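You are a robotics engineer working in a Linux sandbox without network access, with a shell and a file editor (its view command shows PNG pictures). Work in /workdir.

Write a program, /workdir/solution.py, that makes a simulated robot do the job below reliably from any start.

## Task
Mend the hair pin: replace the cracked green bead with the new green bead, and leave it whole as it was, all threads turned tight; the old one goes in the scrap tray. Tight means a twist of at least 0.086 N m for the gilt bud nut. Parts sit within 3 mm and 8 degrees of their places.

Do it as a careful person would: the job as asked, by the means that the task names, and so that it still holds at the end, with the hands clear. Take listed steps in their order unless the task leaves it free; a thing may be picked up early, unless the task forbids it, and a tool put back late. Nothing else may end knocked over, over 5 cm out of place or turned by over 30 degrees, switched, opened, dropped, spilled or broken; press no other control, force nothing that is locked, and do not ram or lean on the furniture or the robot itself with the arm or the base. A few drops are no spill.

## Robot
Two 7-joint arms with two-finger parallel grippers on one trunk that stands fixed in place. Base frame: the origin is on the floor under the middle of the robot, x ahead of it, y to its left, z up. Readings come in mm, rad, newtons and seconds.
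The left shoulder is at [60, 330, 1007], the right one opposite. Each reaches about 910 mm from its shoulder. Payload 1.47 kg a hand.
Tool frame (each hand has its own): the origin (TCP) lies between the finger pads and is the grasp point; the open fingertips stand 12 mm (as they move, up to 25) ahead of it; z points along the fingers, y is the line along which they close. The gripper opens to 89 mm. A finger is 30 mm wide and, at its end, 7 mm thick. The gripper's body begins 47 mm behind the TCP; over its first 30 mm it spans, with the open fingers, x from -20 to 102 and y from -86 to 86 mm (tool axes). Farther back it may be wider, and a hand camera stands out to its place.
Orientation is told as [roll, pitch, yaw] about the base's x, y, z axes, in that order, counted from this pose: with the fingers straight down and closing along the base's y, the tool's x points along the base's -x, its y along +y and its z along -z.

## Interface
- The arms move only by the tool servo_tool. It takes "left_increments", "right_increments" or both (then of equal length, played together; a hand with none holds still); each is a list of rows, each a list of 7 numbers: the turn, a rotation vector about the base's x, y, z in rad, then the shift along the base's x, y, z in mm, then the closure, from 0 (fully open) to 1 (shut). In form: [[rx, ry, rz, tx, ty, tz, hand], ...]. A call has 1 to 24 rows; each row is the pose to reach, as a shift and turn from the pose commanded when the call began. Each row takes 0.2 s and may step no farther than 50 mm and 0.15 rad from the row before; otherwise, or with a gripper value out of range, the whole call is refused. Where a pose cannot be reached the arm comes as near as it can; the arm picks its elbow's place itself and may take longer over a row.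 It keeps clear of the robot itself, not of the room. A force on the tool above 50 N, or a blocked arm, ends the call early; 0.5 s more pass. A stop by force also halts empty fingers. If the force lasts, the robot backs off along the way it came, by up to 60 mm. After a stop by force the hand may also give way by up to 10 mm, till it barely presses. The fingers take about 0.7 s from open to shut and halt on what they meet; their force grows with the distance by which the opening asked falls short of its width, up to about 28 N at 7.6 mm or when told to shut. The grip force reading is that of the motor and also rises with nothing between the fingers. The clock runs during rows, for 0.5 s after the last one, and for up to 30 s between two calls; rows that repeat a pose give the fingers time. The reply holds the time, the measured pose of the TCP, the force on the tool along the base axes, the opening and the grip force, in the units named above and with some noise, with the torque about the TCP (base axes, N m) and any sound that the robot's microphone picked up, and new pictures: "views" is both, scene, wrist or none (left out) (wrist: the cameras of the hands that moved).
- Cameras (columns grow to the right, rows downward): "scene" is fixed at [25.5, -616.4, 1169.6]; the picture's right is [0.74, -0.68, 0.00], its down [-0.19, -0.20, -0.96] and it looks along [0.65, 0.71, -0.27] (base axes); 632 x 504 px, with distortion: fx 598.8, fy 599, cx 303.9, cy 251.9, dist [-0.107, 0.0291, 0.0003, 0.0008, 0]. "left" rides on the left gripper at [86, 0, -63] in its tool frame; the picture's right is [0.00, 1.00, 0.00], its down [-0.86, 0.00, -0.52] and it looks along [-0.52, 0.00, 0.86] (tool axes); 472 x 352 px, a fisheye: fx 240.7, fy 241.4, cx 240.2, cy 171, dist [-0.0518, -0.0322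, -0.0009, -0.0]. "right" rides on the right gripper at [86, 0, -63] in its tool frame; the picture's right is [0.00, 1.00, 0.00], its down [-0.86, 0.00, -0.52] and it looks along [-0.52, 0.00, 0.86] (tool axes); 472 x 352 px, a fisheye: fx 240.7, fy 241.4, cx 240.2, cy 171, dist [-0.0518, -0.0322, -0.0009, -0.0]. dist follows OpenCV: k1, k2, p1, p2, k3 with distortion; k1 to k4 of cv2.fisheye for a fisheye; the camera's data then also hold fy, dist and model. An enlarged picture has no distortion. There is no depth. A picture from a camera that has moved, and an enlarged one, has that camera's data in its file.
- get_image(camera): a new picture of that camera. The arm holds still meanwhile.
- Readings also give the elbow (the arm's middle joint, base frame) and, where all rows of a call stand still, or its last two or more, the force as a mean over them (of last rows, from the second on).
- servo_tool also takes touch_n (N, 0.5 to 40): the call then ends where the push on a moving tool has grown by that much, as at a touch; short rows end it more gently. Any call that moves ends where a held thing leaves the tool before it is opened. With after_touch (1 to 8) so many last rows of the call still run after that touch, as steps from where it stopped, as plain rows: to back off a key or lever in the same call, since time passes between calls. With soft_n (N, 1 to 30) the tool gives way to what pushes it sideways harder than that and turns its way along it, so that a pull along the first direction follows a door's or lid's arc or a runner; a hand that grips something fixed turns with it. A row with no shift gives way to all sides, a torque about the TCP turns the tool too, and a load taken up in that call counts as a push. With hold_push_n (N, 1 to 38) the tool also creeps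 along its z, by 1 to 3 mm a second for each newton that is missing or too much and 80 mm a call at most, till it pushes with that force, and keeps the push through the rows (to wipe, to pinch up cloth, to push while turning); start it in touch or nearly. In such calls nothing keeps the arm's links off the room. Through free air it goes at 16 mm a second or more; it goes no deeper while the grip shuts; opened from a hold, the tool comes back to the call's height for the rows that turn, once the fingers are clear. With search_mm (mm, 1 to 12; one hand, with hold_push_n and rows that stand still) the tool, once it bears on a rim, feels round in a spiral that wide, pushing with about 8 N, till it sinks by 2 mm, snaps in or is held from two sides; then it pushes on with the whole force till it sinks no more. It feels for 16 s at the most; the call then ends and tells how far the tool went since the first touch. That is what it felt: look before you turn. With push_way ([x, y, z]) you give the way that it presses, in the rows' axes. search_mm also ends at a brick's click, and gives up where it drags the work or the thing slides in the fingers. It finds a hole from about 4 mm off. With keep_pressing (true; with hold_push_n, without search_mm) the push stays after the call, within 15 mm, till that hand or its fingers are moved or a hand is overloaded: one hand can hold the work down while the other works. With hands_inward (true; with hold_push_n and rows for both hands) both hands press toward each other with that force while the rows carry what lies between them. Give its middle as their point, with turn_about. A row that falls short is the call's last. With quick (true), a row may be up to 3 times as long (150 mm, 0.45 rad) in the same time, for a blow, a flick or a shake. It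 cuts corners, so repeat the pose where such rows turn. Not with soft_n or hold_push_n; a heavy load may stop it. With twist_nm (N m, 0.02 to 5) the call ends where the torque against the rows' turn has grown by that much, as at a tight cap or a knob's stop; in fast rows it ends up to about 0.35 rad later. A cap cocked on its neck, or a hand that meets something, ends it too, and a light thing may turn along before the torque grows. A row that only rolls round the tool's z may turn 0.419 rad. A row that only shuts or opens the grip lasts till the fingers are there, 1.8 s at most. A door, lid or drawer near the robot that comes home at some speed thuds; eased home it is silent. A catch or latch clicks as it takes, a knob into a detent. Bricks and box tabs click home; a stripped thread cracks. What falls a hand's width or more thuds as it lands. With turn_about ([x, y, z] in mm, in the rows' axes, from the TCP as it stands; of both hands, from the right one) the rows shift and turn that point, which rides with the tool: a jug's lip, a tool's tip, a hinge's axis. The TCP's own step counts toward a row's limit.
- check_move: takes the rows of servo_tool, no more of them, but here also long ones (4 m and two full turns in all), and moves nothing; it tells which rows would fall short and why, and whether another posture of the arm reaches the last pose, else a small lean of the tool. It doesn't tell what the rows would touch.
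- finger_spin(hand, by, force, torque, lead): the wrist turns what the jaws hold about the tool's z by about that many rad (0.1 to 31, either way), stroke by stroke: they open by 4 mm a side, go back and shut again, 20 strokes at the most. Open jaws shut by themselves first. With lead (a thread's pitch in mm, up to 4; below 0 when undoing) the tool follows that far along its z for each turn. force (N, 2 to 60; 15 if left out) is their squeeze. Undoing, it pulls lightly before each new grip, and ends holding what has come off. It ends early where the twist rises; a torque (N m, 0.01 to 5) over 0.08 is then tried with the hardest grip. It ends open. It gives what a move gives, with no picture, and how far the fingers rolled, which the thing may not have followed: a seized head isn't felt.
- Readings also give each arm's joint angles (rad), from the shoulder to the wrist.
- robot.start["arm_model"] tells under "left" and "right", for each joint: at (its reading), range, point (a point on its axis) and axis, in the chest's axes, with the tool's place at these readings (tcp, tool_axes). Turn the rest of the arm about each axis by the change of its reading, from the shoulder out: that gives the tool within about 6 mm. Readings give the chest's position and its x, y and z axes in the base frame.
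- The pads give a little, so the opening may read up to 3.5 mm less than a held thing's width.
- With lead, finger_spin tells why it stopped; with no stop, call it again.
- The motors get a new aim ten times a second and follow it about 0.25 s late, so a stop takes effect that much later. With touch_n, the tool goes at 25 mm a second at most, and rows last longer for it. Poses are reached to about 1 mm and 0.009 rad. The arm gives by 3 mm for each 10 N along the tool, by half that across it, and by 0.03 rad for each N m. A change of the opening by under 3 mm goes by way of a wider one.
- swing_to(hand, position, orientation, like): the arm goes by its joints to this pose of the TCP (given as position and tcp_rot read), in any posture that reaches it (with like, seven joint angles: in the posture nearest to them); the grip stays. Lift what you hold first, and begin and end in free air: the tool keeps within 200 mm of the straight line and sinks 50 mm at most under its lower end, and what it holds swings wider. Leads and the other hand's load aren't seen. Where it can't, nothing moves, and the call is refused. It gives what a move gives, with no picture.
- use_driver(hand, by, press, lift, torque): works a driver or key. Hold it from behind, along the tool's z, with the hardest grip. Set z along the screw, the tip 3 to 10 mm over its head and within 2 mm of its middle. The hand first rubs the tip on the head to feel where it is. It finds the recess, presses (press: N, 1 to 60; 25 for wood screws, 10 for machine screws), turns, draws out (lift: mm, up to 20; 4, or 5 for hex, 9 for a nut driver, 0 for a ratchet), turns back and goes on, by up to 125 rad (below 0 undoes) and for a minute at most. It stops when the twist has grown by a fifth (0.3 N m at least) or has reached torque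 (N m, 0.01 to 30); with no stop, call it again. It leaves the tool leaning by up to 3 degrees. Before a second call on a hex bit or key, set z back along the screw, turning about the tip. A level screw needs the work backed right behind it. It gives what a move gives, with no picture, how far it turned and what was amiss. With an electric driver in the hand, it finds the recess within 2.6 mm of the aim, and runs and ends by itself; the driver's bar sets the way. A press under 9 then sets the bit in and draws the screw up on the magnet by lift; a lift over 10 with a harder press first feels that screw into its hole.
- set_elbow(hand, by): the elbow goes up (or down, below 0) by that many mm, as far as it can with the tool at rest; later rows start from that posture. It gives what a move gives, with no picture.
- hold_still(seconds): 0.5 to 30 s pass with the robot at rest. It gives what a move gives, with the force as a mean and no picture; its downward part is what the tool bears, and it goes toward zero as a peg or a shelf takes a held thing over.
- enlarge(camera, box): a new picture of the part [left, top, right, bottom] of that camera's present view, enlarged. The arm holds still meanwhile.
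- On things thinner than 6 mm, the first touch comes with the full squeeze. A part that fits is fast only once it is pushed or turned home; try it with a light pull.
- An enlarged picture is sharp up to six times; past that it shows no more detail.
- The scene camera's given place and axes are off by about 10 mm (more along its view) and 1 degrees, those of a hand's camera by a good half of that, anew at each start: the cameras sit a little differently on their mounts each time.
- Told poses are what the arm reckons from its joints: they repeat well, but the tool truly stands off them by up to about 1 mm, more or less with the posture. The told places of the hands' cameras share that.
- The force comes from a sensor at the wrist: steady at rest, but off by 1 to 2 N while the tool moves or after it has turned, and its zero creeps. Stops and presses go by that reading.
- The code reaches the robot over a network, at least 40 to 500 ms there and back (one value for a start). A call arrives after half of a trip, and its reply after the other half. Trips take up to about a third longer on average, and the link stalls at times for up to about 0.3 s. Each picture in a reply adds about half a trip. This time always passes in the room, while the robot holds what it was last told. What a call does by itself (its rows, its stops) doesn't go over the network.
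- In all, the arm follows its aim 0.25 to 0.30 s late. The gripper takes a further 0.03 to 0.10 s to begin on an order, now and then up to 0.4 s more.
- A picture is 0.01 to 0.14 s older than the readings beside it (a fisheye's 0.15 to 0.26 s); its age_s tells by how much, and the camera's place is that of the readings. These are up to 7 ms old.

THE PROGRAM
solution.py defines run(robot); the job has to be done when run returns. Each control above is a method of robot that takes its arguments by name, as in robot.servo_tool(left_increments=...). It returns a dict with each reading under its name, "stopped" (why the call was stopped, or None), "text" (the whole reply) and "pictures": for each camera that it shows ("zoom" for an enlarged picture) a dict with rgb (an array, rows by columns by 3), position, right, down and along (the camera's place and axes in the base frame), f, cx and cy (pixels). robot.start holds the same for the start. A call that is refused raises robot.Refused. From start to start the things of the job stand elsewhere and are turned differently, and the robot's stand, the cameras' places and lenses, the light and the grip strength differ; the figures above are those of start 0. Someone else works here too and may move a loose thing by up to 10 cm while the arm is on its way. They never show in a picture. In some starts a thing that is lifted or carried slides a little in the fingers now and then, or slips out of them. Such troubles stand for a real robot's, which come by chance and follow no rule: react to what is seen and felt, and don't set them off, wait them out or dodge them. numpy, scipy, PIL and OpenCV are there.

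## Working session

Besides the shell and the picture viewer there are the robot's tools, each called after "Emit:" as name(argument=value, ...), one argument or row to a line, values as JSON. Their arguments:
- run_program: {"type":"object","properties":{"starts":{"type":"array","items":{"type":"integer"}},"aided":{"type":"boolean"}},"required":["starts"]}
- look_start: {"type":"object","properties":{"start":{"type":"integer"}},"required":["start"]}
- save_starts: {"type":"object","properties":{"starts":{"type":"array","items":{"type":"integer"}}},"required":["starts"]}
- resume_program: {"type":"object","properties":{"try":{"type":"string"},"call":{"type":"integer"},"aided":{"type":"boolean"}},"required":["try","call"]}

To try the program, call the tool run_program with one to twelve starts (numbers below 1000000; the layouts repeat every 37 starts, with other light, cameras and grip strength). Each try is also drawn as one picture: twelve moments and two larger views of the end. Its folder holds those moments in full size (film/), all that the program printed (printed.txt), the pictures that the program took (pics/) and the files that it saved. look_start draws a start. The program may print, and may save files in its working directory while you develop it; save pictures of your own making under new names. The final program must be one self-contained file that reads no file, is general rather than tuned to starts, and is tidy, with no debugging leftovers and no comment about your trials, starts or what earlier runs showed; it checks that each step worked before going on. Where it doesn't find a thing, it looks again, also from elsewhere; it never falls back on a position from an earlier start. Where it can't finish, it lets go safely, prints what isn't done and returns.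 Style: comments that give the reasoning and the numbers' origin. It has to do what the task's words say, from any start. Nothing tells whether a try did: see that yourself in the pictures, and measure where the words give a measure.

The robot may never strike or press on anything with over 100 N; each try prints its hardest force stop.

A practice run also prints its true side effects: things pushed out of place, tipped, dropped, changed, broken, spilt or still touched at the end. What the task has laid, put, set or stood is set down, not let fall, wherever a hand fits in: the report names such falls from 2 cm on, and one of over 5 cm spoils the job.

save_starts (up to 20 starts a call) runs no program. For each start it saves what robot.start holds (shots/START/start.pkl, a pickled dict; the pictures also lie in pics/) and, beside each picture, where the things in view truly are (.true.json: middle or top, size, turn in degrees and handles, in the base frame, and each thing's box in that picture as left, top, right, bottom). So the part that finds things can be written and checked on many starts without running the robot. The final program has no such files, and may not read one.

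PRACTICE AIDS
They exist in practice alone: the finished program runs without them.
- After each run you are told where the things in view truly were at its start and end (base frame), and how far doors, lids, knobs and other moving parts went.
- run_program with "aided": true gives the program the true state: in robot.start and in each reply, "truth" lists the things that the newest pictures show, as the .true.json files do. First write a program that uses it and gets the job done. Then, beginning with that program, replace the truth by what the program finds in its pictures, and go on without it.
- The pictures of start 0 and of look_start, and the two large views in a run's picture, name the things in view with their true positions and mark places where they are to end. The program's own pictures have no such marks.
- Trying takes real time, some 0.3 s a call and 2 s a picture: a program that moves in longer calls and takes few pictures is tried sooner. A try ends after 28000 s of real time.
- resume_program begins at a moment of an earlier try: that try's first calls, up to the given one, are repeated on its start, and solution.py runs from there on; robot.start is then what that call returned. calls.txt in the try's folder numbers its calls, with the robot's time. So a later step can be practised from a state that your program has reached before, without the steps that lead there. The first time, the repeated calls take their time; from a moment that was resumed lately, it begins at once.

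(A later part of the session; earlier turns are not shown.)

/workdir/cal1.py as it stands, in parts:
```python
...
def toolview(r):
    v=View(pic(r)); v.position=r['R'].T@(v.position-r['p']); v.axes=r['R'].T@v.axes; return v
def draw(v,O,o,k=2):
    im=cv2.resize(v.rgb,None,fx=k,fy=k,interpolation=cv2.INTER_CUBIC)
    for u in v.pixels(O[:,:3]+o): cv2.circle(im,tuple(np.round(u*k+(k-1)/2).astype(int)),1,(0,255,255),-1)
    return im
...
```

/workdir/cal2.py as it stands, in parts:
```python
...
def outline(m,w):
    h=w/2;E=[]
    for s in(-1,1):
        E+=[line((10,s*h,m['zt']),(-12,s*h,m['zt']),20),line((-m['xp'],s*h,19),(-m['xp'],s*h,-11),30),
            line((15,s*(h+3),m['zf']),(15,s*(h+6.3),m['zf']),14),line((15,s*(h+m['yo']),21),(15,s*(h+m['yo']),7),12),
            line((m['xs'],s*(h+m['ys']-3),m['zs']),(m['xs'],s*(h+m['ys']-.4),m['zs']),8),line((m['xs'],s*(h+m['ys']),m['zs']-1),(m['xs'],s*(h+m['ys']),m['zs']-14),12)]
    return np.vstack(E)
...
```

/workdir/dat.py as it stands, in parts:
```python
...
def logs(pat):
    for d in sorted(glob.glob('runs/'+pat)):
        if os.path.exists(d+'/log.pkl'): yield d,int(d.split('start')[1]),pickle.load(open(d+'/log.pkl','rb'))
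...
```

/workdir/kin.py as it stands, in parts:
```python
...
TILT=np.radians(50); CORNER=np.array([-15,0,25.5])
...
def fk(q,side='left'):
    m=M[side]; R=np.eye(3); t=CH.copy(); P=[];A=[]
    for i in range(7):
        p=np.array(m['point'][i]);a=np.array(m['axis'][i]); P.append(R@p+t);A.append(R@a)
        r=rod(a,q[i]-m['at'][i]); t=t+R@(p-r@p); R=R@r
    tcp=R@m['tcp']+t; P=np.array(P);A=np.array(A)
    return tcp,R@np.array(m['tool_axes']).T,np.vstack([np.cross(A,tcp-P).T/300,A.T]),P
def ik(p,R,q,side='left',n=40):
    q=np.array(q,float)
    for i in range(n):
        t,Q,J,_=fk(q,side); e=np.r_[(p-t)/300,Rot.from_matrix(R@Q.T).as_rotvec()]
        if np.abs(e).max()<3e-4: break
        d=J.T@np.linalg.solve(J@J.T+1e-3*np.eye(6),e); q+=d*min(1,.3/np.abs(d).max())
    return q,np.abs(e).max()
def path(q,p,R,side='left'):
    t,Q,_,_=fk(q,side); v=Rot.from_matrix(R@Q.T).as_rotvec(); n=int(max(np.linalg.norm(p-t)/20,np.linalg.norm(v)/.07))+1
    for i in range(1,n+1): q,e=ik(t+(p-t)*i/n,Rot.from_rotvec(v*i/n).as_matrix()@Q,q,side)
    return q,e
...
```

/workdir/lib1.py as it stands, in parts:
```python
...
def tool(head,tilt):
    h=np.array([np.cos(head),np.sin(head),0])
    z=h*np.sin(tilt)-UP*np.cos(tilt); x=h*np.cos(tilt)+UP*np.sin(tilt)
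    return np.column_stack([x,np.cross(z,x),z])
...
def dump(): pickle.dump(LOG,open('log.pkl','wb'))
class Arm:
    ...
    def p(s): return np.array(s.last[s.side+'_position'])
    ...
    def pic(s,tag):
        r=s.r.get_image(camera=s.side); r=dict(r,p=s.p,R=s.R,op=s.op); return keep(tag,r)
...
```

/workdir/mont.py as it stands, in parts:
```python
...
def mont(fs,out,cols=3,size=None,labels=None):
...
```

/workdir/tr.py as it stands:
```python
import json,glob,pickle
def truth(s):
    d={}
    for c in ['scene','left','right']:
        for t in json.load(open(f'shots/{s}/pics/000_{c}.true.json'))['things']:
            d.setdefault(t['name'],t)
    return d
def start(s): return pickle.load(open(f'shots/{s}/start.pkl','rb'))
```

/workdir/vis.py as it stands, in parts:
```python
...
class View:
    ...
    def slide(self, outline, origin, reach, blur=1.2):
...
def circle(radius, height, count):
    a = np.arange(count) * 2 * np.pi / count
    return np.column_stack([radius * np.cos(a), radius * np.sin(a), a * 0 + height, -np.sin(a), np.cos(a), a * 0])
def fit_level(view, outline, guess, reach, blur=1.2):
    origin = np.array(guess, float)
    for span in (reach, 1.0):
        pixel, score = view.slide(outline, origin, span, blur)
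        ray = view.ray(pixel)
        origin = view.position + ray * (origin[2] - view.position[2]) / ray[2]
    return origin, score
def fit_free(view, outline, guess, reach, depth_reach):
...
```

```bash
cd /workdir && cat > cal3.py <<'E'
from cal2 import *
from scipy.optimize import minimize
m=dict(zt=23.4,xp=14.5,zf=23.5,yo=7.3,xs=7.5,ys=14.1,zs=13.7)
def calib(r):
    v=toolview(r); O=outline(m,r['op']); A=v.axes.copy(); best=(-1,)
    sight=np.array([-15,0,25.5])-v.position; sight/=np.linalg.norm(sight)
    for roll in np.radians(np.arange(-1.5,1.51,.25)):
        T=Rotation.from_rotvec(sight*roll).as_matrix(); v.axes=T@A
        o,sc=fit_free(v,O,np.zeros(3),18,21)
        if sc>best[0]: best=(sc,-o,T,roll)
    return best
def view(r,c):
    v=View(pic(r),r['R']@c[1]); v.axes=r['R']@c[2]@r['R'].T@v.axes; return v
if __name__=='__main__':
    C={}
    for d,s,L in logs('00[67]*'):
        F=[r for t,r in L if t=='fingers']; t0=time.time(); cs=[calib(r) for r in F]; C[s]=cs[1]; T=truth(s)['gilt bud nut']['centre']
        r=[r for t,r in L if t=='nut top'][0]; O=np.vstack([circle(10.2,10,60),circle(1,25,16)]); out=[]
        for c in cs:
            o,sc=fit_level(view(r,c),O,[T[0]+3,T[1]-4,870],12); e=o-T; h=r['R'][:,2]*[1,1,0]; h/=np.linalg.norm(h)
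            out+=[np.array([e@h,e@r['R'][:,1]]),'%.2f'%sc]
        print(s,*['%.2f %5.2f'%(c[0],np.degrees(c[3])) for c in cs],*out,'%.1f'%(time.time()-t0),cs[1][1])
    pickle.dump(C,open('cal3.pkl','wb'))
E
python3 cal3.py
```

```text
0 0.78  0.25 0.71  0.00 [ 2.55 -1.54] 0.14 [ 1.4  -1.13] 0.14 2.7 [-2.52  5.14  1.  ]
1 0.76  0.00 0.68 -0.25 [1.59 0.8 ] 0.17 [1.11 1.35] 0.18 2.6 [-1.32 -3.11  5.21]
10 0.76 -0.25 0.72 -0.25 [1.78 0.06] 0.22 [1.53 0.8 ] 0.21 2.6 [-8.39  2.33  1.41]
17 0.76 -0.25 0.71 -0.25 [3.38 0.34] 0.17 [3.64 1.07] 0.17 2.7 [-0.97 -2.8  12.16]
20 0.78 -0.50 0.71 -0.50 [ 1.33 -0.22] 0.18 [1.71 0.24] 0.18 2.8 [0.63 5.38 1.02]
25 0.70  0.00 0.70  0.00 [ 3.08 -2.22] 0.11 [ 2.9  -1.44] 0.11 2.9 [-7.13 -3.45 13.71]
28 0.78  0.00 0.71  0.00 [1.7  0.26] 0.18 [ 12.33 -10.55] 0.05 2.9 [-3.47  3.93  3.82]
3 0.78  0.25 0.67  0.25 [1.62 0.62] 0.20 [1.55 1.04] 0.20 2.9 [ 2.54 -2.38  4.52]
32 0.77  0.25 0.68  0.00 [2.48 2.17] 0.17 [2.52 1.74] 0.17 2.9 [ 0.95 -2.06  6.73]
34 0.76  0.50 0.73  0.50 [ 0.84 -0.62] 0.16 [ 1.   -1.93] 0.16 2.9 [ 6.97 -0.02 -1.43]
6 0.73  0.25 0.68  0.25 [1.54 0.83] 0.17 [1.81 0.57] 0.17 2.9 [-4.5   5.57  8.65]
8 0.79 -0.25 0.69 -0.25 [ 1.71 -0.47] 0.21 [ 2.05 -0.21] 0.22 2.8 [ 2.77  2.49 -8.65]
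11 0.76 -0.50 0.69 -0.50 [1.87 0.53] 0.18 [1.4  0.49] 0.17 2.6 [-2.16 -2.21  6.55]
13 0.74  0.75 0.65  0.50 [1.5  0.15] 0.23 [ 1.48 -0.05] 0.22 2.8 [2.23 6.03 7.04]
23 0.73  0.75 0.73  0.50 [1.19 0.25] 0.16 [ 1.59 -0.38] 0.16 2.9 [ 5.24 -1.85  3.11]
24 0.76 -0.25 0.76 -0.50 [ 1.44 -0.22] 0.20 [ 1.11 -0.12] 0.22 2.9 [  0.78  -2.03 -13.37]
27 0.78 -0.25 0.79 -0.25 [1.43 0.15] 0.18 [ 1.38 -0.71] 0.18 2.8 [ 7.22 -1.52 -7.05]
4 0.73  0.50 0.68  0.50 [1.9  0.15] 0.16 [ 2.05 -0.22] 0.16 2.9 [-7.8  -8.03  2.57]
9 0.73 -0.25 0.65 -0.25 [1.81 0.79] 0.18 [1.89 0.58] 0.18 2.9 [ 8.19 -6.49  8.39]
```

```bash
cd /workdir && cat > v.py <<'E'
from cal3 import *
C=pickle.load(open('cal3.pkl','rb')); ims=[]
for d,s,L in logs('00[67]*'):
    T=truth(s)['gilt bud nut']['centre']; r=[r for t,r in L if t=='nut top'][0]; v=view(r,C[s])
    h=r['R'][:,2]*[1,1,0]; h/=np.linalg.norm(h); B=np.array([h,r['R'][:,1]])
    res=[(fit_level(v,circle(R,10,80),[T[0],T[1],870],5,2),R) for R in np.arange(9,11.5,.1)]; (o,sc),R=max(res,key=lambda x:x[0][1])
    res=[(fit_level(v,circle(R,25,30),o,2,1.5),R) for R in np.arange(.7,1.5,.1)]; (o2,sc2),R2=max(res,key=lambda x:x[0][1])
    print(s,'%.1f %.2f'%(R,sc),B@(o-T),'%.1f %.2f'%(R2,sc2),B@(o2-T),B@(v.position-T))
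    ims.append(draw(v,np.vstack([circle(R,10,80),circle(R2,25,30)]),o,1))
mont(ims[:6],'pics/a.png',3)
E
python3 v.py
```

```text
0 10.8 0.45 [ 2.21 -1.27] 1.0 0.85 [ 1.97 -1.1 ] [-4.01  4.94]
1 10.7 0.45 [1.03 0.7 ] 1.0 0.84 [0.94 0.67] [ 0.26 -3.66]
10 10.7 0.49 [2.14 0.53] 1.0 0.84 [1.88 0.65] [-7.26  2.75]
17 10.9 0.44 [3.95 0.97] 1.0 0.83 [3.69 0.92] [ 6.01 -2.16]
20 10.8 0.47 [ 1.89 -0.02] 1.0 0.86 [1.79 0.1 ] [-2.49  4.88]
25 10.9 0.40 [ 2.07 -1.33] 1.0 0.81 [ 1.97 -1.33] [ 2.96 -3.68]
28 10.8 0.47 [1.77 0.3 ] 1.0 0.85 [1.8  0.44] [-2.02  3.32]
3 10.7 0.43 [1.24 0.62] 1.0 0.83 [1.3  0.69] [ 1.66 -2.74]
32 10.9 0.46 [2.35 1.85] 1.0 0.86 [2.37 1.75] [ 3.38 -1.93]
34 10.7 0.39 [ 0.99 -2.12] 1.0 0.82 [ 1.09 -1.96] [ 0.21 -0.34]
6 10.8 0.49 [1.88 0.41] 1.0 0.86 [1.8  0.46] [0.8  4.82]
8 10.7 0.44 [ 2.27 -0.74] 1.0 0.83 [ 2.06 -0.53] [-7.52  2.62]
11 10.7 0.47 [1.32 0.67] 1.0 0.86 [1.3  0.55] [ 1.03 -1.68]
13 10.8 0.45 [ 1.08 -0.55] 1.0 0.85 [ 1.22 -0.27] [3.57 4.87]
23 10.8 0.36 [ 1.37 -0.61] 1.0 0.78 [ 1.59 -0.56] [ 2.52 -1.85]
24 10.8 0.55 [1.72 0.01] 1.0 0.85 [ 1.48 -0.02] [-12.6   -2.01]
27 10.7 0.45 [ 1.61 -0.9 ] 1.0 0.85 [ 1.52 -0.79] [-3.72 -0.79]
4 10.9 0.42 [ 2.22 -0.22] 1.0 0.81 [ 1.98 -0.35] [-4.82 -7.6 ]
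9 10.8 0.43 [1.69 0.45] 1.0 0.83 [1.86 0.44] [ 9.43 -5.77]
```

View /workdir/pics/a.png

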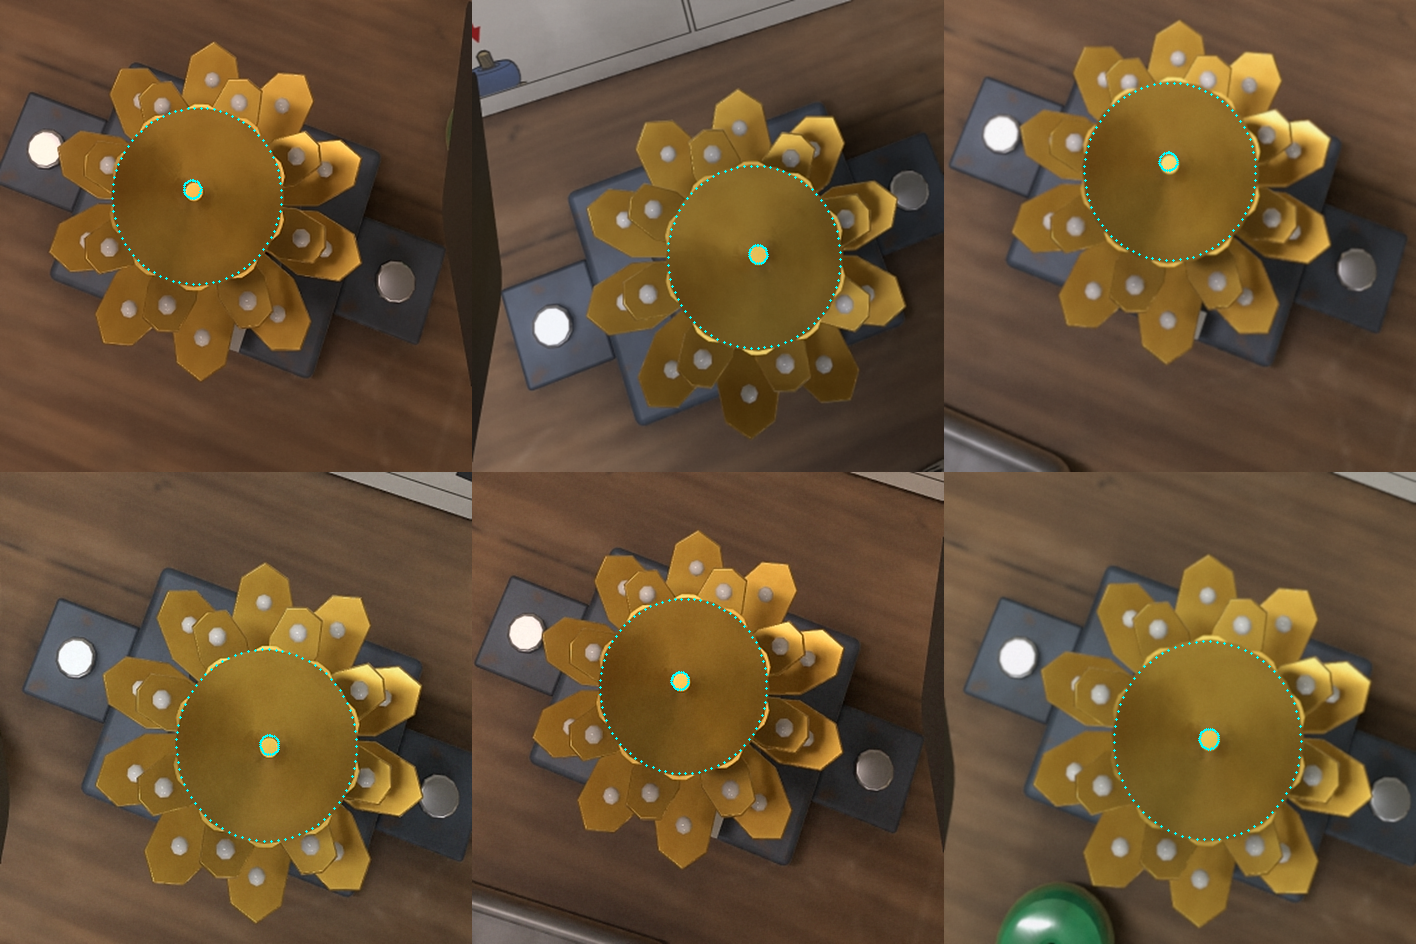

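```bash
cd /workdir && sed -i 's/^m=dict(zt=23.4.*/m=dict(zt=21.2,xp=14.5,zf=21.3,yo=7.3,xs=7.5,ys=14.1,zs=11.5)/' cal3.py && python3 cal3.py >/dev/null; cat > v.py <<'E'
from cal3 import *
C=pickle.load(open('cal3.pkl','rb')); ims=[]
P={'blue bead':(12,16,1.2),'small petal ring':(11,14,5),'white bead':(12,17,1.2),'large petal ring':(11,14,5),'red bead':(16,21,1.5),'fluted gilt bead':(10,18,1.2),'new green bead':(20,26,3)}
rows=[]
for d,s,L in logs('007*'):
  if s not in(13,23,24,27): continue
  for t,r in L:
    if t[:4] in('lies','over') and t[5:] in P:
        h,dia,lift=P[t[5:]]; v=view(r,C[s]); g=r['p']+r['R']@[-15,0,25.5]-UP*lift
        if t[0]=='l': g[2]=720
        hh=h if 'ring' in t else h/2
        res=[(fit_level(v,circle(R,hh,80),g,4,1.5),R) for R in dia/2+np.arange(-1,.6,.1)]; (o,sc),R=max(res,key=lambda x:x[0][1])
        Rs=np.arange(1.5,4.6,.1); pr=np.array([v.slide(circle(R,h,40),o,.3,1.5)[1] for R in Rs])
        pk=[(round(float(Rs[i]),1),round(float(pr[i]),2)) for i in range(1,len(Rs)-1) if pr[i]>=pr[max(0,i-3):i+4].max() and pr[i]>.3]
        hd=r['R'][:,2]*[1,1,0]; hd/=np.linalg.norm(hd); B=np.array([hd,r['R'][:,1]])
        rows.append('%-18s %s %2d R %.1f %.2f %s %s'%(t[5:],t[:4],s,R,sc,B@(o-g),pk))
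print('\n'.join(sorted(rows)))
E
python3 v.py
```

```text
blue bead          lies 13 R 7.9 0.66 [-1.21 -0.53] [(2.2, 0.79), (3.9, 0.56)]
blue bead          lies 23 R 7.9 0.66 [-0.75 -0.47] [(2.2, 0.84)]
blue bead          lies 24 R 7.8 0.64 [-0.85 -0.14] [(2.0, 0.79)]
blue bead          lies 27 R 7.9 0.69 [-0.57 -0.35] [(2.2, 0.85)]
blue bead          over 13 R 7.9 0.64 [-0.45 -0.09] [(2.4, 0.83), (3.4, 0.77)]
blue bead          over 23 R 7.9 0.64 [-0.31 -0.23] [(2.5, 0.85)]
blue bead          over 24 R 7.9 0.68 [-0.33  0.7 ] [(2.4, 0.8), (3.4, 0.6)]
blue bead          over 27 R 7.8 0.71 [-0.42 -1.23] [(2.4, 0.83), (3.3, 0.62)]
fluted gilt bead   lies 13 R 8.0 0.38 [ 0.55 -0.24] [(2.6, 0.59), (3.1, 0.55)]
fluted gilt bead   lies 23 R 8.6 0.41 [ 0.6  -0.81] [(2.3, 0.87)]
fluted gilt bead   lies 24 R 8.3 0.44 [-2.28  3.96] [(2.4, 0.45), (3.6, 0.49)]
fluted gilt bead   lies 27 R 8.2 0.41 [-0.25  0.02] [(2.3, 0.45), (3.5, 0.46), (4.2, 0.42)]
fluted gilt bead   over 13 R 8.7 0.29 [-0.7 -0.1] [(2.3, 0.66), (3.4, 0.83)]
fluted gilt bead   over 23 R 8.7 0.30 [ 0.57 -0.56] [(2.4, 0.66), (3.4, 0.69)]
fluted gilt bead   over 24 R 8.8 0.29 [0.14 0.01] [(3.4, 0.74)]
fluted gilt bead   over 27 R 8.9 0.37 [-0.74 -0.91] [(2.4, 0.6), (3.4, 0.75)]
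large petal ring   lies 13 R 7.0 0.41 [-0.76 -1.33] [(2.2, 0.86), (3.5, 0.4)]
large petal ring   lies 23 R 7.0 0.80 [-0.35 -0.32] [(2.3, 0.82), (3.4, 0.8)]
large petal ring   lies 24 R 7.0 0.57 [0.84 0.25] [(2.3, 0.83), (3.0, 0.69)]
large petal ring   lies 27 R 6.9 0.56 [-1.19 -2.02] [(2.2, 0.88), (3.4, 0.6)]
large petal ring   over 13 R 6.9 0.52 [-0.11 -0.19] [(1.8, 0.54), (3.3, 0.62)]
large petal ring   over 23 R 6.9 0.46 [ 0.63 -0.75] [(2.1, 0.49), (3.4, 0.45)]
large petal ring   over 24 R 7.1 0.42 [0.7  0.07] [(2.2, 0.52), (2.9, 0.57), (3.4, 0.58)]
large petal ring   over 27 R 6.9 0.51 [-0.83 -1.  ] [(2.2, 0.49), (3.4, 0.6)]
new green bead     lies 13 R 12.9 0.53 [-1.15 -0.25] [(2.1, 0.73), (3.0, 0.71)]
new green bead     lies 23 R 13.0 0.53 [-0.78  0.82] [(2.1, 0.77), (3.4, 0.73)]
new green bead     lies 24 R 12.6 0.54 [-1.96  0.03] [(2.3, 0.74), (3.4, 0.57)]
new green bead     lies 27 R 12.8 0.59 [-0.95 -0.64] [(2.1, 0.77)]
new green bead     over 13 R 13.0 0.56 [-0.71 -0.27] [(1.7, 0.48), (2.4, 0.76), (3.4, 0.67)]
new green bead     over 23 R 13.1 0.58 [-0.19 -0.43] [(2.5, 0.83), (3.4, 0.44)]
new green bead     over 24 R 12.9 0.52 [0.14 0.37] [(2.4, 0.68), (3.4, 0.57)]
new green bead     over 27 R 13.0 0.67 [-0.22 -1.35] [(1.6, 0.5), (2.4, 0.81), (3.4, 0.6)]
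red bead           lies 13 R 10.2 0.57 [-1.09 -0.54] [(2.3, 0.68), (3.4, 0.75), (3.9, 0.68)]
red bead           lies 23 R 10.3 0.58 [-0.04 -0.6 ] [(2.1, 0.83)]
red bead           lies 24 R 10.4 0.58 [-0.28 -0.34] [(2.3, 0.67), (2.8, 0.66)]
red bead           lies 27 R 10.3 0.66 [-0.52 -2.04] [(2.1, 0.84)]
red bead           over 13 R 10.4 0.59 [-0.74 -0.46] [(2.4, 0.77), (3.4, 0.77), (4.4, 0.4)]
red bead           over 23 R 10.5 0.63 [-0.46 -0.62] [(2.4, 0.85), (3.4, 0.58)]
red bead           over 24 R 10.3 0.60 [0.98 0.17] [(2.4, 0.69), (3.4, 0.7)]
red bead           over 27 R 10.4 0.68 [-0.78 -0.87] [(2.4, 0.8), (3.4, 0.74)]
small petal ring   lies 13 R 6.9 0.48 [-1.56 -0.87] [(2.2, 0.85), (3.4, 0.34)]
small petal ring   lies 23 R 7.0 0.57 [-1.52 -0.35] [(2.3, 0.88)]
small petal ring   lies 24 R 7.0 0.84 [-1.38  1.44] [(2.3, 0.78), (3.4, 0.86)]
small petal ring   lies 27 R 6.9 0.57 [-1.07 -1.35] [(2.3, 0.89)]
small petal ring   over 13 R 6.8 0.53 [0.21 0.48] [(2.8, 0.67)]
small petal ring   over 23 R 6.8 0.46 [-0.57 -0.49] [(2.3, 0.59), (3.1, 0.52)]
small petal ring   over 24 R 6.8 0.48 [0.32 0.07] [(2.5, 0.54), (3.1, 0.57)]
small petal ring   over 27 R 6.8 0.55 [-0.67 -0.95] [(1.8, 0.46), (2.7, 0.57), (3.4, 0.55)]
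white bead         lies 13 R 8.5 0.82 [ 0.4  -0.32] [(2.3, 0.89), (3.9, 0.41)]
white bead         lies 23 R 8.5 0.83 [ 0.06 -0.99] [(2.3, 0.91)]
white bead         lies 24 R 8.5 0.78 [ 0.2  -0.72] [(2.3, 0.87)]
white bead         lies 27 R 8.5 0.83 [-0.4  -1.66] [(2.3, 0.91)]
white bead         over 13 R 8.5 0.61 [-0.33  0.  ] [(2.2, 0.74), (3.0, 0.43), (3.4, 0.51)]
white bead         over 23 R 8.4 0.64 [-0.24 -0.87] [(2.1, 0.79)]
white bead         over 24 R 8.5 0.61 [0.46 0.06] [(2.4, 0.69)]
white bead         over 27 R 8.4 0.66 [ 0.39 -0.75] [(2.4, 0.75)]
```

```bash
cd /workdir && cat >> vis.py <<'E'
def sample(image, pixels):
    pixels = pixels.astype(np.float32)
    return cv2.remap(image, pixels[..., 0], pixels[..., 1], cv2.INTER_LINEAR)
def ramp(x, low, high):
    return np.clip((x - low) / (high - low), 0, 1).astype(np.float32)
def colours(rgb):
    r, g, b = np.moveaxis(np.log(rgb.astype(np.float32) + 6), -1, 0)
    return {"green": ramp(g - r, 0.0, 0.4) * ramp(g - b, 0.0, 0.2), "blue": ramp(b - np.maximum(r, g), 0.0, 0.35),
            "red": ramp(r - g, 0.45, 0.85) * ramp(g - b, 0.55, 0.3), "gilt": ramp(g - b, 0.4, 0.8) * ramp(r - g, 0.7, 0.5)}
def grid(xs, ys, z):
    return np.stack(np.broadcast_arrays(xs[:, None], ys[None, :], z), -1).astype(float)
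MARKS = (("gilt", 160), ("blue", 144), ("gilt", 108), ("red", 95), ("green", 68))
def pin_votes(view, xs, ys, levels):
    maps = {k: cv2.GaussianBlur(m, (0, 0), 1.0) for k, m in colours(view.rgb).items()}
    votes = []
    for level in levels:
        shares = [sample(maps[c], view.pixels(grid(xs, ys, level + h))) for c, h in MARKS]
        votes.append(np.prod(np.array(shares) + 0.05, 0) ** (1 / len(MARKS)) - 0.05)
    return np.array(votes)
E
cat > v.py <<'E'
from vis import *; from tr import *; import time
from scipy.ndimage import maximum_filter,gaussian_filter
xs=np.arange(450,900,4.);ys=np.arange(-500,500,4.);zs=np.arange(660,790,4.)
for s in range(37):
    S=start(s);T=truth(s)['gilt bud nut']['centre'];t0=time.time()
    V=[pin_votes(View(S['pictures'][c]),xs,ys,zs) for c in('scene','left','right')]
    tot=sum(gaussian_filter(maximum_filter(v,7),2) for v in V)
    k,i,j=np.unravel_index(tot.argmax(),tot.shape)
    far=np.hypot(xs[:,None]-T[0],ys[None]-T[1])>120
    print(s,xs[i]-T[0],ys[j]-T[1],zs[k]-720,'%.2f far %.2f'%(tot.max(),tot[:,far].max()),['%.2f'%v[max(0,k-5):k+6,i-5:i+6,j-5:j+6].max() for v in V],'%.1f'%(time.time()-t0))
E
python3 v.py
```

```text
0 -17.0 -6.0 0.0 1.84 far 0.90 ['0.98', '0.47', '0.45'] 1.0
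1 7.0 0.0 -8.0 1.81 far 0.91 ['0.99', '0.48', '0.42'] 1.0
2 -1.0 0.0 0.0 1.72 far 0.80 ['0.93', '0.49', '0.38'] 1.0
3 11.0 -4.0 -20.0 1.66 far 0.70 ['0.93', '0.42', '0.38'] 1.0
4 -1.0 -4.0 0.0 1.24 far 0.77 ['0.90', '0.17', '0.24'] 1.0
5 3.0 -4.0 0.0 1.70 far 0.79 ['0.96', '0.44', '0.42'] 1.0
6 -25.0 0.0 20.0 1.65 far 0.92 ['0.98', '0.42', '0.40'] 1.0
7 11.0 0.0 -4.0 1.23 far 0.72 ['0.96', '0.32', '0.04'] 1.0
8 15.0 0.0 -24.0 1.44 far 0.88 ['0.99', '0.38', '0.15'] 1.0
9 7.0 4.0 -12.0 1.36 far 0.82 ['0.97', '0.44', '0.04'] 1.0
10 -49.0 -20.0 32.0 1.27 far 0.96 ['0.97', '0.04', '0.34'] 0.9
11 -5.0 8.0 12.0 1.17 far 0.67 ['0.92', '0.28', '0.02'] 1.0
12 -17.0 8.0 -4.0 1.40 far 0.84 ['0.97', '0.45', '0.02'] 1.0
13 -1.0 -6.0 4.0 1.53 far 0.86 ['0.96', '0.50', '0.12'] 1.0
14 11.0 -8.0 0.0 1.61 far 0.78 ['0.93', '0.48', '0.25'] 1.0
15 3.0 -4.0 -8.0 1.72 far 0.74 ['0.92', '0.44', '0.43'] 1.0
16 19.0 -4.0 -16.0 1.28 far 0.61 ['0.80', '0.40', '0.11'] 1.1
17 3.0 0.0 16.0 1.39 far 1.00 ['1.00', '0.12', '0.44'] 1.1
18 -21.0 6.0 12.0 1.47 far 0.91 ['0.98', '0.45', '0.11'] 1.1
19 -21.0 -4.0 12.0 1.61 far 0.89 ['0.99', '0.27', '0.40'] 1.1
20 7.0 -4.0 4.0 1.49 far 0.90 ['0.98', '0.23', '0.39'] 1.1
21 7.0 8.0 0.0 1.47 far 0.71 ['0.90', '0.49', '0.11'] 1.1
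22 -29.0 0.0 -4.0 1.60 far 0.83 ['0.95', '0.48', '0.39'] 1.0
23 3.0 -4.0 -8.0 1.49 far 0.82 ['0.97', '0.12', '0.44'] 1.0
24 -17.0 0.0 12.0 1.61 far 0.96 ['0.98', '0.46', '0.24'] 1.0
25 7.0 4.0 0.0 1.65 far 0.96 ['0.98', '0.38', '0.37'] 1.0
26 -5.0 -4.0 -12.0 1.49 far 0.83 ['0.98', '0.48', '0.12'] 1.1
27 11.0 -4.0 0.0 1.73 far 0.92 ['0.98', '0.47', '0.43'] 1.0
28 3.0 -8.0 -4.0 1.40 far 0.87 ['0.96', '0.46', '0.03'] 1.0
29 3.0 -4.0 0.0 1.70 far 0.81 ['0.96', '0.45', '0.39'] 1.0
30 -5.0 0.0 -8.0 1.49 far 0.67 ['0.78', '0.41', '0.39'] 1.0
31 7.0 -4.0 -12.0 1.86 far 0.88 ['0.99', '0.47', '0.45'] 1.0
32 -13.0 0.0 12.0 1.30 far 0.62 ['0.83', '0.41', '0.11'] 1.0
33 -1.0 4.0 -20.0 1.55 far 0.78 ['0.99', '0.26', '0.42'] 1.0
34 7.0 2.0 -4.0 1.52 far 0.86 ['0.97', '0.47', '0.12'] 1.0
35 -1.0 -2.0 -12.0 1.73 far 0.84 ['0.95', '0.47', '0.40'] 1.1
36 -5.0 0.0 -4.0 1.47 far 0.73 ['0.94', '0.46', '0.14'] 1.0
```

```bash
cd /workdir && cat > v.py <<'E'
from cal3 import *
C=pickle.load(open('cal3.pkl','rb')); ims=[]
def ch(c): c=np.log(np.array(c,float)+6); return np.stack([c[...,0]-c[...,1],c[...,1]-c[...,2],c[...,1]],-1)
for d,s,L in logs('00[67]*'):
    T=truth(s); pin=T['gilt bud nut']['centre']; V=[view(r,C[s]) for t,r in L if t=='survey']
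    xs=np.arange(pin[0]-60,pin[0]+60,2.);ys=np.arange(pin[1]-60,pin[1]+60,2.);zs=np.arange(670,770,2.)
    from scipy.ndimage import gaussian_filter
    tot=sum(gaussian_filter(pin_votes(v,xs,ys,zs),2) for v in V); k,i,j=np.unravel_index(tot.argmax(),tot.shape)
    e=(xs[i]-pin[0],ys[j]-pin[1],zs[k]-720)
    xs=np.arange(pin[0]-130,pin[0]+40,2.);ys=np.arange(pin[1]-300,pin[1]+300,2.)
    O=[sample(v.rgb,v.pixels(grid(xs,ys,720))) for v in V]; a=np.concatenate([o[o.sum(2)>0] for o in O]); c=ch(a); w=np.median(c,0)
    c=c[np.linalg.norm((c-w)[:,:2],axis=1)<.2]; w=np.median(c,0)
    def at(p,v,r=3): return np.median(ch(sample(v.rgb,v.pixels(grid(np.arange(-r,r+1.)+p[0],np.arange(-r,r+1.)+p[1],p[2])))).reshape(-1,3),0)-w
    tray=max([at(T['pin scrap']['top'],v,20) for v in V],key=lambda x:x[2]); g=min([at(T['new green bead']['centre'],v,6) for v in V],key=lambda x:x[0])
    print(s,np.array(e),'%.2f'%tot.max(),'wood',w,c.std(0),'tray',tray,'green',g,'gilt',at([*pin[:2],877],V[2],4))
    xs=np.arange(pin[0]+130,pin[0]-220,-2.);ys=np.arange(pin[1]+480,pin[1]-480,-2.)
    if s in(0,25,17,27,34,24): ims+=[sample(v.rgb,v.pixels(grid(xs,ys,720))) for v in V]
mont(ims,'pics/a.png',3)
for d,s,L in logs('007*'):
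  if s not in(13,23,24,27): continue
  for t,r in L:
    if t[:4]=='lies':
        v=view(r,C[s]); g=r['p']+r['R']@[-15,0,25.5]; g[2]=730
        c=np.median(ch(sample(v.rgb,v.pixels(circle(5.5,0,40)[None,:,:3]+g)))[0],0); w=np.median(ch(v.rgb[400:,200:270]).reshape(-1,3),0); print(t[5:9],c[:2],end=' ')
  print('wood',w)
E
python3 v.py
```

```text
0 [ 0.  4. -6.] 0.98 wood [0.35 0.35 4.32] [0.02 0.04 0.15] tray [-0.23 -0.28  0.25] green [-1.01  0.11  0.28] gilt [-0.03  0.52  0.59]
1 [-2.  0. -6.] 0.99 wood [0.25 0.26 4.54] [0.02 0.04 0.15] tray [-0.24 -0.29  0.42] green [-0.86  0.13 -0.04] gilt [-0.03  0.58  0.38]
10 [ 0.  2. -4.] 0.97 wood [0.28 0.29 4.53] [0.02 0.04 0.13] tray [-0.24 -0.3   0.48] green [-0.94  0.1   0.3 ] gilt [-0.03  0.58  0.35]
17 [ 2.  2. -4.] 1.04 wood [0.26 0.3  4.56] [0.02 0.04 0.16] tray [-0.24 -0.29  0.43] green [-0.87  0.17 -0.05] gilt [-0.03  0.51  0.45]
20 [ 0.  2. -6.] 0.99 wood [0.33 0.35 4.52] [0.02 0.04 0.14] tray [-0.24 -0.3   0.52] green [-1.02  0.09  0.27] gilt [-0.03  0.54  0.46]
25 [ 0.  0. -6.] 0.99 wood [0.24 0.31 4.56] [0.02 0.03 0.14] tray [-0.24 -0.28  0.1 ] green [-1.1   0.11  0.27] gilt [-0.04  0.5   0.51]
28 [-2.  2. -4.] 0.97 wood [0.22 0.32 4.71] [0.03 0.04 0.16] tray [-0.23 -0.28  0.18] green [-1.07  0.1   0.35] gilt [-0.04  0.57  0.32]
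3 [ 0.  2. -8.] 0.93 wood [0.29 0.34 4.55] [0.02 0.04 0.16] tray [-0.24 -0.29  0.23] green [-1.1   0.12  0.16] gilt [-0.04  0.56  0.34]
32 [ 0. -2. -4.] 0.91 wood [0.27 0.28 4.55] [0.02 0.04 0.16] tray [-0.24 -0.29  0.18] green [-0.88  0.12  0.13] gilt [-0.02  0.57  0.2 ]
34 [-2.  4. -8.] 0.96 wood [0.24 0.32 4.41] [0.02 0.04 0.15] tray [-0.24 -0.29  0.29] green [-0.83  0.14 -0.13] gilt [-0.02  0.56  0.45]
6 [ 0.  0. -4.] 1.00 wood [0.3  0.28 4.62] [0.02 0.04 0.15] tray [-0.24 -0.28  0.24] green [-0.87  0.07  0.29] gilt [-0.02  0.61  0.18]
8 [ 2.  0. -6.] 0.90 wood [0.29 0.35 4.61] [0.02 0.04 0.16] tray [-0.23 -0.28  0.13] green [-1.1   0.12  0.26] gilt [-0.04  0.54  0.44]
11 [-2. -2. -6.] 0.85 wood [0.29 0.31 4.63] [0.02 0.04 0.16] tray [-0.24 -0.3   0.37] green [-1.1   0.12  0.18] gilt [-0.03  0.6   0.18]
13 [-2.  2. -8.] 0.83 wood [0.31 0.33 4.51] [0.03 0.04 0.16] tray [-0.23 -0.28  0.22] green [-0.83  0.15 -0.1 ] gilt [-0.04  0.58  0.45]
23 [-2.  0. -6.] 0.94 wood [0.2  0.33 4.28] [0.02 0.04 0.13] tray [-0.24 -0.3   0.29] green [-0.83  0.04  0.17] gilt [-0.02  0.55  0.61]
24 [ 0.  0. -6.] 0.90 wood [0.29 0.28 4.43] [0.03 0.04 0.16] tray [-0.23 -0.28  0.23] green [-0.79  0.03  0.32] gilt [-0.03  0.62  0.21]
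27 [-2.  4. -6.] 0.86 wood [0.27 0.37 4.79] [0.02 0.04 0.14] tray [-0.24 -0.29  0.38] green [-1.01  0.11  0.29] gilt [-0.03  0.55  0.34]
4 [ 0.  0. -6.] 0.93 wood [0.27 0.36 4.64] [0.03 0.04 0.16] tray [-0.23 -0.28  0.2 ] green [-0.97  0.08  0.28] gilt [-0.02  0.62  0.31]
9 [ 0.  0. -8.] 0.79 wood [0.22 0.26 4.51] [0.02 0.04 0.15] tray [-0.23 -0.28  0.28] green [-0.92  0.17  0.04] gilt [-0.03  0.57  0.23]
new  [-0.7   0.42] flut [0.26 0.86] red  [1.02 0.09] larg [0.32 1.02] whit [0.07 0.06] smal [0.33 1.04] blue [-0.29 -0.59] wood [0.32 0.38 4.01]
new  [-0.61  0.33] flut [0.21 0.96] red  [1.07 0.2 ] larg [0.16 0.83] whit [-0.01  0.07] smal [0.2  0.94] blue [-0.48 -0.64] wood [0.21 0.32 4.36]
new  [-0.64  0.36] flut [0.29 0.8 ] red  [0.92 0.09] larg [0.26 0.88] whit [0.06 0.05] smal [0.15 0.6 ] blue [-0.38 -0.64] wood [0.29 0.31 4.39]
new  [-0.76  0.46] flut [0.22 0.89] red  [1.18 0.27] larg [0.29 1.04] whit [0.06 0.12] smal [0.26 0.96] blue [-0.4  -0.59] wood [0.29 0.38 4.62]
```

View /workdir/pics/a.png

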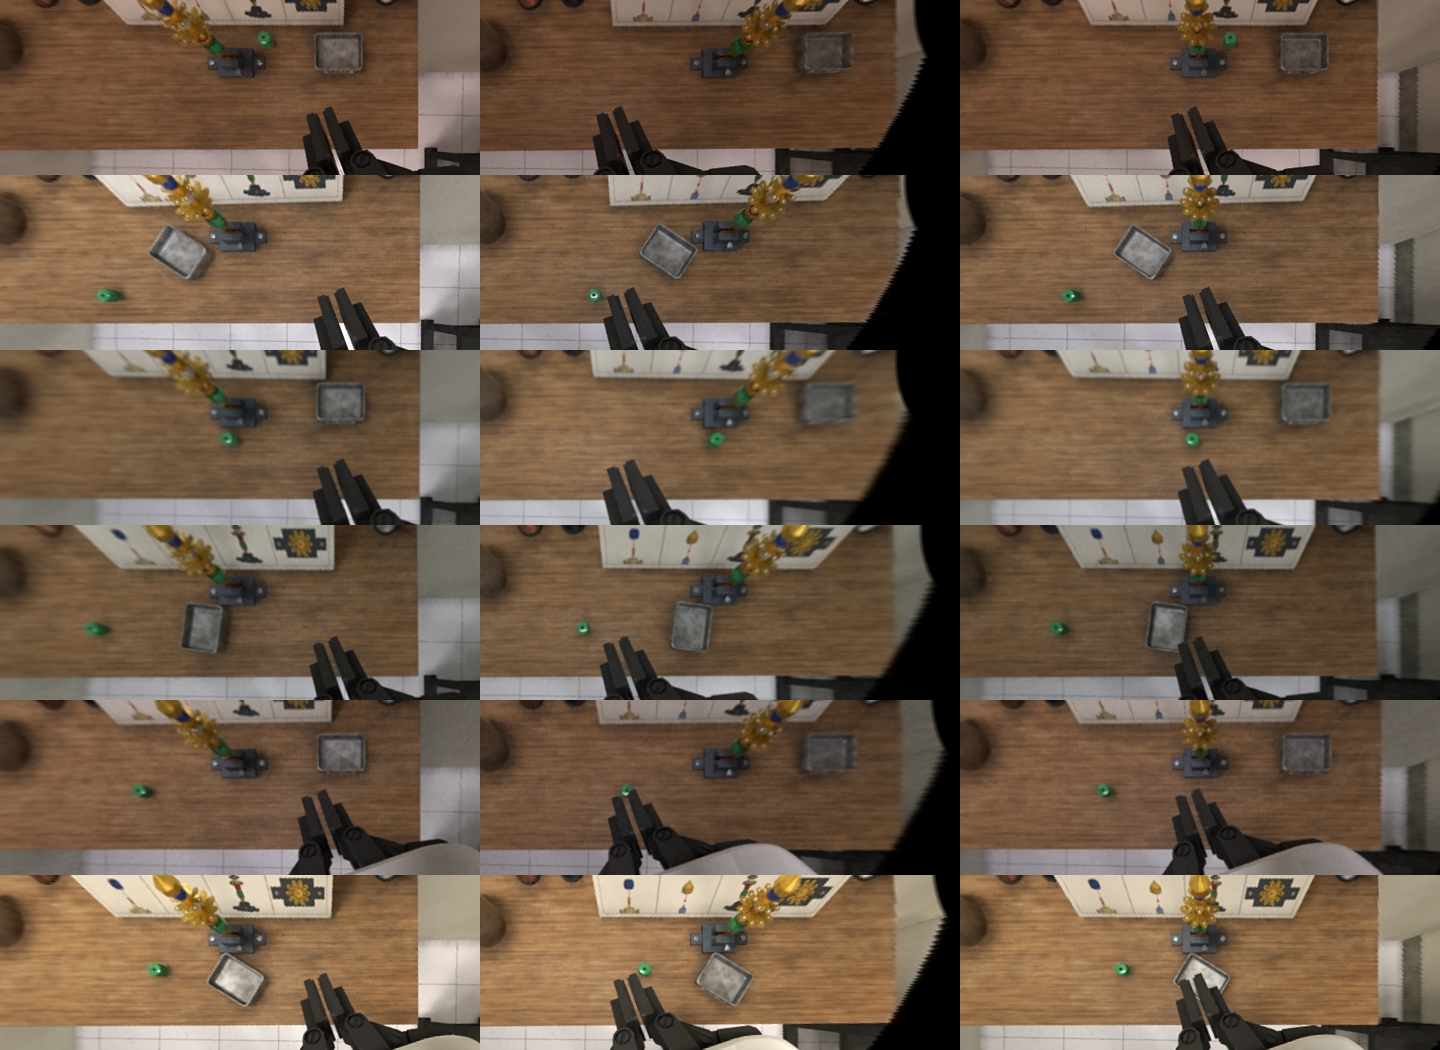

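```bash
cd /workdir && cat > v.py <<'E'
from kin import *
np.set_printoptions(precision=2,suppress=True,linewidth=170)
rng=np.random.default_rng(0)
for off in (22,):
 for py in (20,70,120,180):
  def hd(xy): return np.arctan2(xy[1]-330,xy[0]-60)+np.radians(off)
  def pose(xy,z,t=TILT):
      R=tool(hd(xy),t); return (at(xy,z,R) if t else np.array([*xy,z])),R
  pin=np.array([675,py]); q,e=ik(*pose(pin-[130,0],960),[-.35,.65,1,1.85,-1.76,.7,1.65]); Q=[q]; print('pin',py,'hub',q)
  def go(*a,say=None):
      global q
      q,e=path(q,*pose(*a)); Q.append(q)
      if e>2e-3 or say: print('  ',say,a,q,'%.3f'%e,fk(q)[3][3].round())
  go(pin+[-130,170],930,say='own'); go(pin+[-130,-170],930,say='far'); go(pin+[-50,120],720); go(pin,915,say='pin'); go(pin,915,0,say='vert')
  go(pin+[-60,130],915,0); go(pin+[-60,130],745,0,say='nut');go(pin+[-60,130],915,0)
  for s in [(-10,130),(-10,-130),(-10,200),(-80,200),(-80,-130),(-10,-200),(15,-200),(-120,330)]*2:
      go(pin,900);go(pin,800);go(pin,900);go(pin+np.array(s)*80/np.hypot(*s),900);go(pin+s,765);go(pin+s,721);go(pin+s,900)
  go(pin,915,say='pin'); go(pin,915,0,say='vert'); Q=np.array(Q); print('  min',Q.min(0),'max',Q.max(0))
E
timeout 500 python3 v.py | sed 's/array//g' | cut -c1-150
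```

```text
pin 20 hub [-0.8  -0.08  1.35  2.27 -1.27  0.23  1.57]
   own (([545, 190]), 930) [-0.85 -0.4   1.04  2.53 -1.23 -0.04  1.65] 0.000 [  34.  233. 1287.]
   far (([ 545, -150]), 930) [-1.68 -0.45  2.38  1.95 -0.8   0.08  1.25] 0.000 [ 114.  174. 1255.]
   pin (([675,  20]), 915) [-2.06 -0.48  2.43  1.91 -0.88  0.07  1.34] 0.000 [ 170.  194. 1248.]
   vert (([675,  20]), 915, 0) [-2.69 -0.9   3.18  0.86 -0.03  1.39  0.4 ] 0.000 [ 295.  214. 1148.]
   nut (([615, 150]), 745, 0) [-2.82 -0.68  3.13  1.75  0.01  0.71  0.38] 0.000 [ 274.  259. 1201.]
   pin (([675,  20]), 915) [-2.2  -0.44  2.59  1.88 -1.07  0.13  1.47] 0.000 [ 180.  212. 1252.]
   vert (([675,  20]), 915, 0) [-2.73 -0.9   3.26  0.86 -0.09  1.39  0.42] 0.000 [ 298.  219. 1148.]
  min [-2.82 -1.33  1.04  0.86 -2.53 -0.61  0.38] max [-0.8   0.24  3.26  2.53  0.01  1.39  3.16]
pin 70 hub [-0.63 -0.23  1.07  2.38 -1.12  0.12  1.48]
   own (([545, 240]), 930) [-0.86 -0.43  0.96  2.57 -1.21 -0.04  1.64] 0.000 [  32.  231. 1286.]
   far (([ 545, -100]), 930) [-1.55 -0.39  2.19  2.07 -0.92  0.05  1.37] 0.000 [ 100.  191. 1267.]
   pin (([675,  70]), 915) [-2.04 -0.44  2.34  1.98 -0.98  0.05  1.43] 0.000 [ 165.  206. 1256.]
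   vert (([675,  70]), 915, 0) [-2.74 -0.77  3.14  1.08  0.    1.29  0.38] 0.000 [ 282.  236. 1182.]
   nut (([615, 200]), 745, 0) [-2.86 -0.65  3.09  1.81  0.05  0.68  0.35] 0.000 [ 271.  272. 1209.]
   pin (([675,  70]), 915) [-2.14 -0.41  2.45  1.96 -1.1   0.1   1.52] 0.000 [ 170.  218. 1260.]
   vert (([675,  70]), 915, 0) [-2.76 -0.77  3.18  1.08 -0.03  1.29  0.4 ] 0.000 [ 283.  239. 1181.]
  min [-2.86 -1.29  0.96  1.08 -2.55 -0.63  0.35] max [-0.63  0.26  3.18  2.57  0.05  1.29  3.19]
pin 120 hub [-0.54 -0.29  0.9   2.46 -1.06  0.09  1.43]
   own (([545, 290]), 930) [-0.91 -0.43  0.91  2.59 -1.23 -0.04  1.64] 0.000 [  35.  231. 1286.]
   far (([545, -50]), 930) [-1.41 -0.34  1.99  2.17 -1.06  0.04  1.5 ] 0.000 [  89.  207. 1277.]
   pin (([675, 120]), 915) [-2.04 -0.4   2.27  2.04 -1.09  0.05  1.53] 0.000 [ 162.  218. 1263.]
   vert (([675, 120]), 915, 0) [-2.78 -0.68  3.09  1.23  0.04  1.23  0.37] 0.000 [ 271.  252. 1202.]
   nut (([615, 250]), 745, 0) [-2.9  -0.63  3.04  1.86  0.1   0.66  0.32] 0.000 [ 269.  284. 1214.]
   pin (([675, 120]), 915) [-2.1  -0.38  2.34  2.03 -1.15  0.08  1.57] 0.000 [ 164.  225. 1265.]
   vert (([675, 120]), 915, 0) [-2.79 -0.68  3.11  1.23  0.02  1.23  0.37] 0.000 [ 272.  254. 1202.]
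  min [-2.9  -1.34  0.9   1.23 -2.55 -0.67  0.32] max [-0.54  0.26  3.11  2.59  0.1   1.23  3.2 ]
pin 180 hub [-0.49 -0.35  0.74  2.53 -1.05  0.09  1.42]
   own (([545, 350]), 930) [-0.96 -0.4   0.84  2.58 -1.33  0.01  1.72] 0.000 [  46.  241. 1291.]
   far (([545,  10]), 930) [-1.27 -0.22  1.79  2.25 -1.34  0.1   1.71] 0.000 [  87.  244. 1291.]
   pin (([675, 180]), 915) [-1.9  -0.76  1.84  1.74 -2.16 -0.4   2.88] 0.000 [ 176.  145. 1209.]
   vert (([675, 180]), 915, 0) [-2.75 -1.35  1.47  0.41 -1.56 -1.76  3.26] 0.215 [ 343.  268. 1076.]
   nut (([615, 310]), 745, 0) [-3.18 -1.59  1.51 -0.06 -1.51 -1.55  3.51] 0.000 [ 351.  394. 1004.]
   pin (([675, 180]), 915) [-3.13 -1.09  1.16 -0.86 -1.69 -1.12  4.24] 0.000 [ 310.  374. 1162.]
   vert (([675, 180]), 915, 0) [-2.82 -1.34  1.49  0.26 -1.54 -1.77  3.35] 0.216 [ 346.  289. 1078.]
  min [-3.9  -1.59  0.74 -1.45 -2.52 -1.82  1.42] max [-0.49 -0.22  2.54  2.58 -1.05  0.27  5.14]
```

```bash
cd /workdir && grep -m3 -A1 "^spin" runs/007_start27/printed.txt | cut -c1-400; grep "^\['" runs/007_start27/printed.txt | cut -c1-700; grep -h '!!' runs/007*/printed.txt | cut -c1-250 | awk '{$2=""; print}' | sort | uniq -c | sort -rn | head -8; grep -h "left the" runs/007_start27/printed.txt | cut -c1-300 | head -3
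```

```text
spin -15.184 t 86.9 [674.8, -80.1, 897.0] e [0.1 1.4 2. ] F [1.5, -2.2, -0.8] op 32.3 0.0 
spin -15.533 t 158.1 [675.1, -80.3, 898.3] e [0.4 1.2 3.3] F [1.5, -2.1, -0.7] op 32.3 0.0 
spin -9.425 t 201.0 [674.2, -80.1, 904.4] e [-0.5  1.4  9.4] F [1.6, -2.1, -0.7] op 21.6 27.4 it has come off its thread and is still held
([674.0, -81.0, 912.0], -85.0, 0) [675.1 -80.1 924.8]
['time_s: 595.9', 'fingers rolled: 18.85', 'strokes: 7'] [0.25, 0.14, -0.02]
['time_s: 665.0', 'fingers rolled: 18.85', 'strokes: 7'] [0.25, 0.14, -0.02]
['time_s: 698.0', 'fingers rolled: 4.328', 'strokes: 4', 'stopped: the twist at the wrist rose to the torque asked for'] [0.03, 0.02, -0.01]
      9 !!  stopped in row 2 (left hand): the held thing left the tool; the commanded pose is now the measured one
      8 !!  stopped in row 6 (left hand): the held thing left the tool; the commanded pose is now the measured one
      7 !!  stopped in row 1 (left hand): the held thing left the tool; the commanded pose is now the measured one
      5 !!  stopped in row 5 (left hand): the held thing left the tool; the commanded pose is now the measured one
      4 !!  stopped in row 4 (left hand): the held thing left the tool; the commanded pose is now the measured one
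      4 !!  heard: thud
      3 !!  stopped in row 3 (left hand): the held thing left the tool; the commanded pose is now the measured one
      2 !!  stopped in row 8 (left hand): the held thing left the tool; the commanded pose is now the measured one
   !! 247.5 stopped in row 1 (right hand): the held thing left the tool; the commanded pose is now the measured one
put t 247.5 [640.5, -263.7, 764.6] e [-0.3 -0.2 -0. ] F [-0.1, -0.2, 0.0] op 0.0 22.9 stopped in row 1 (right hand): the held thing left the tool; the commanded 
```

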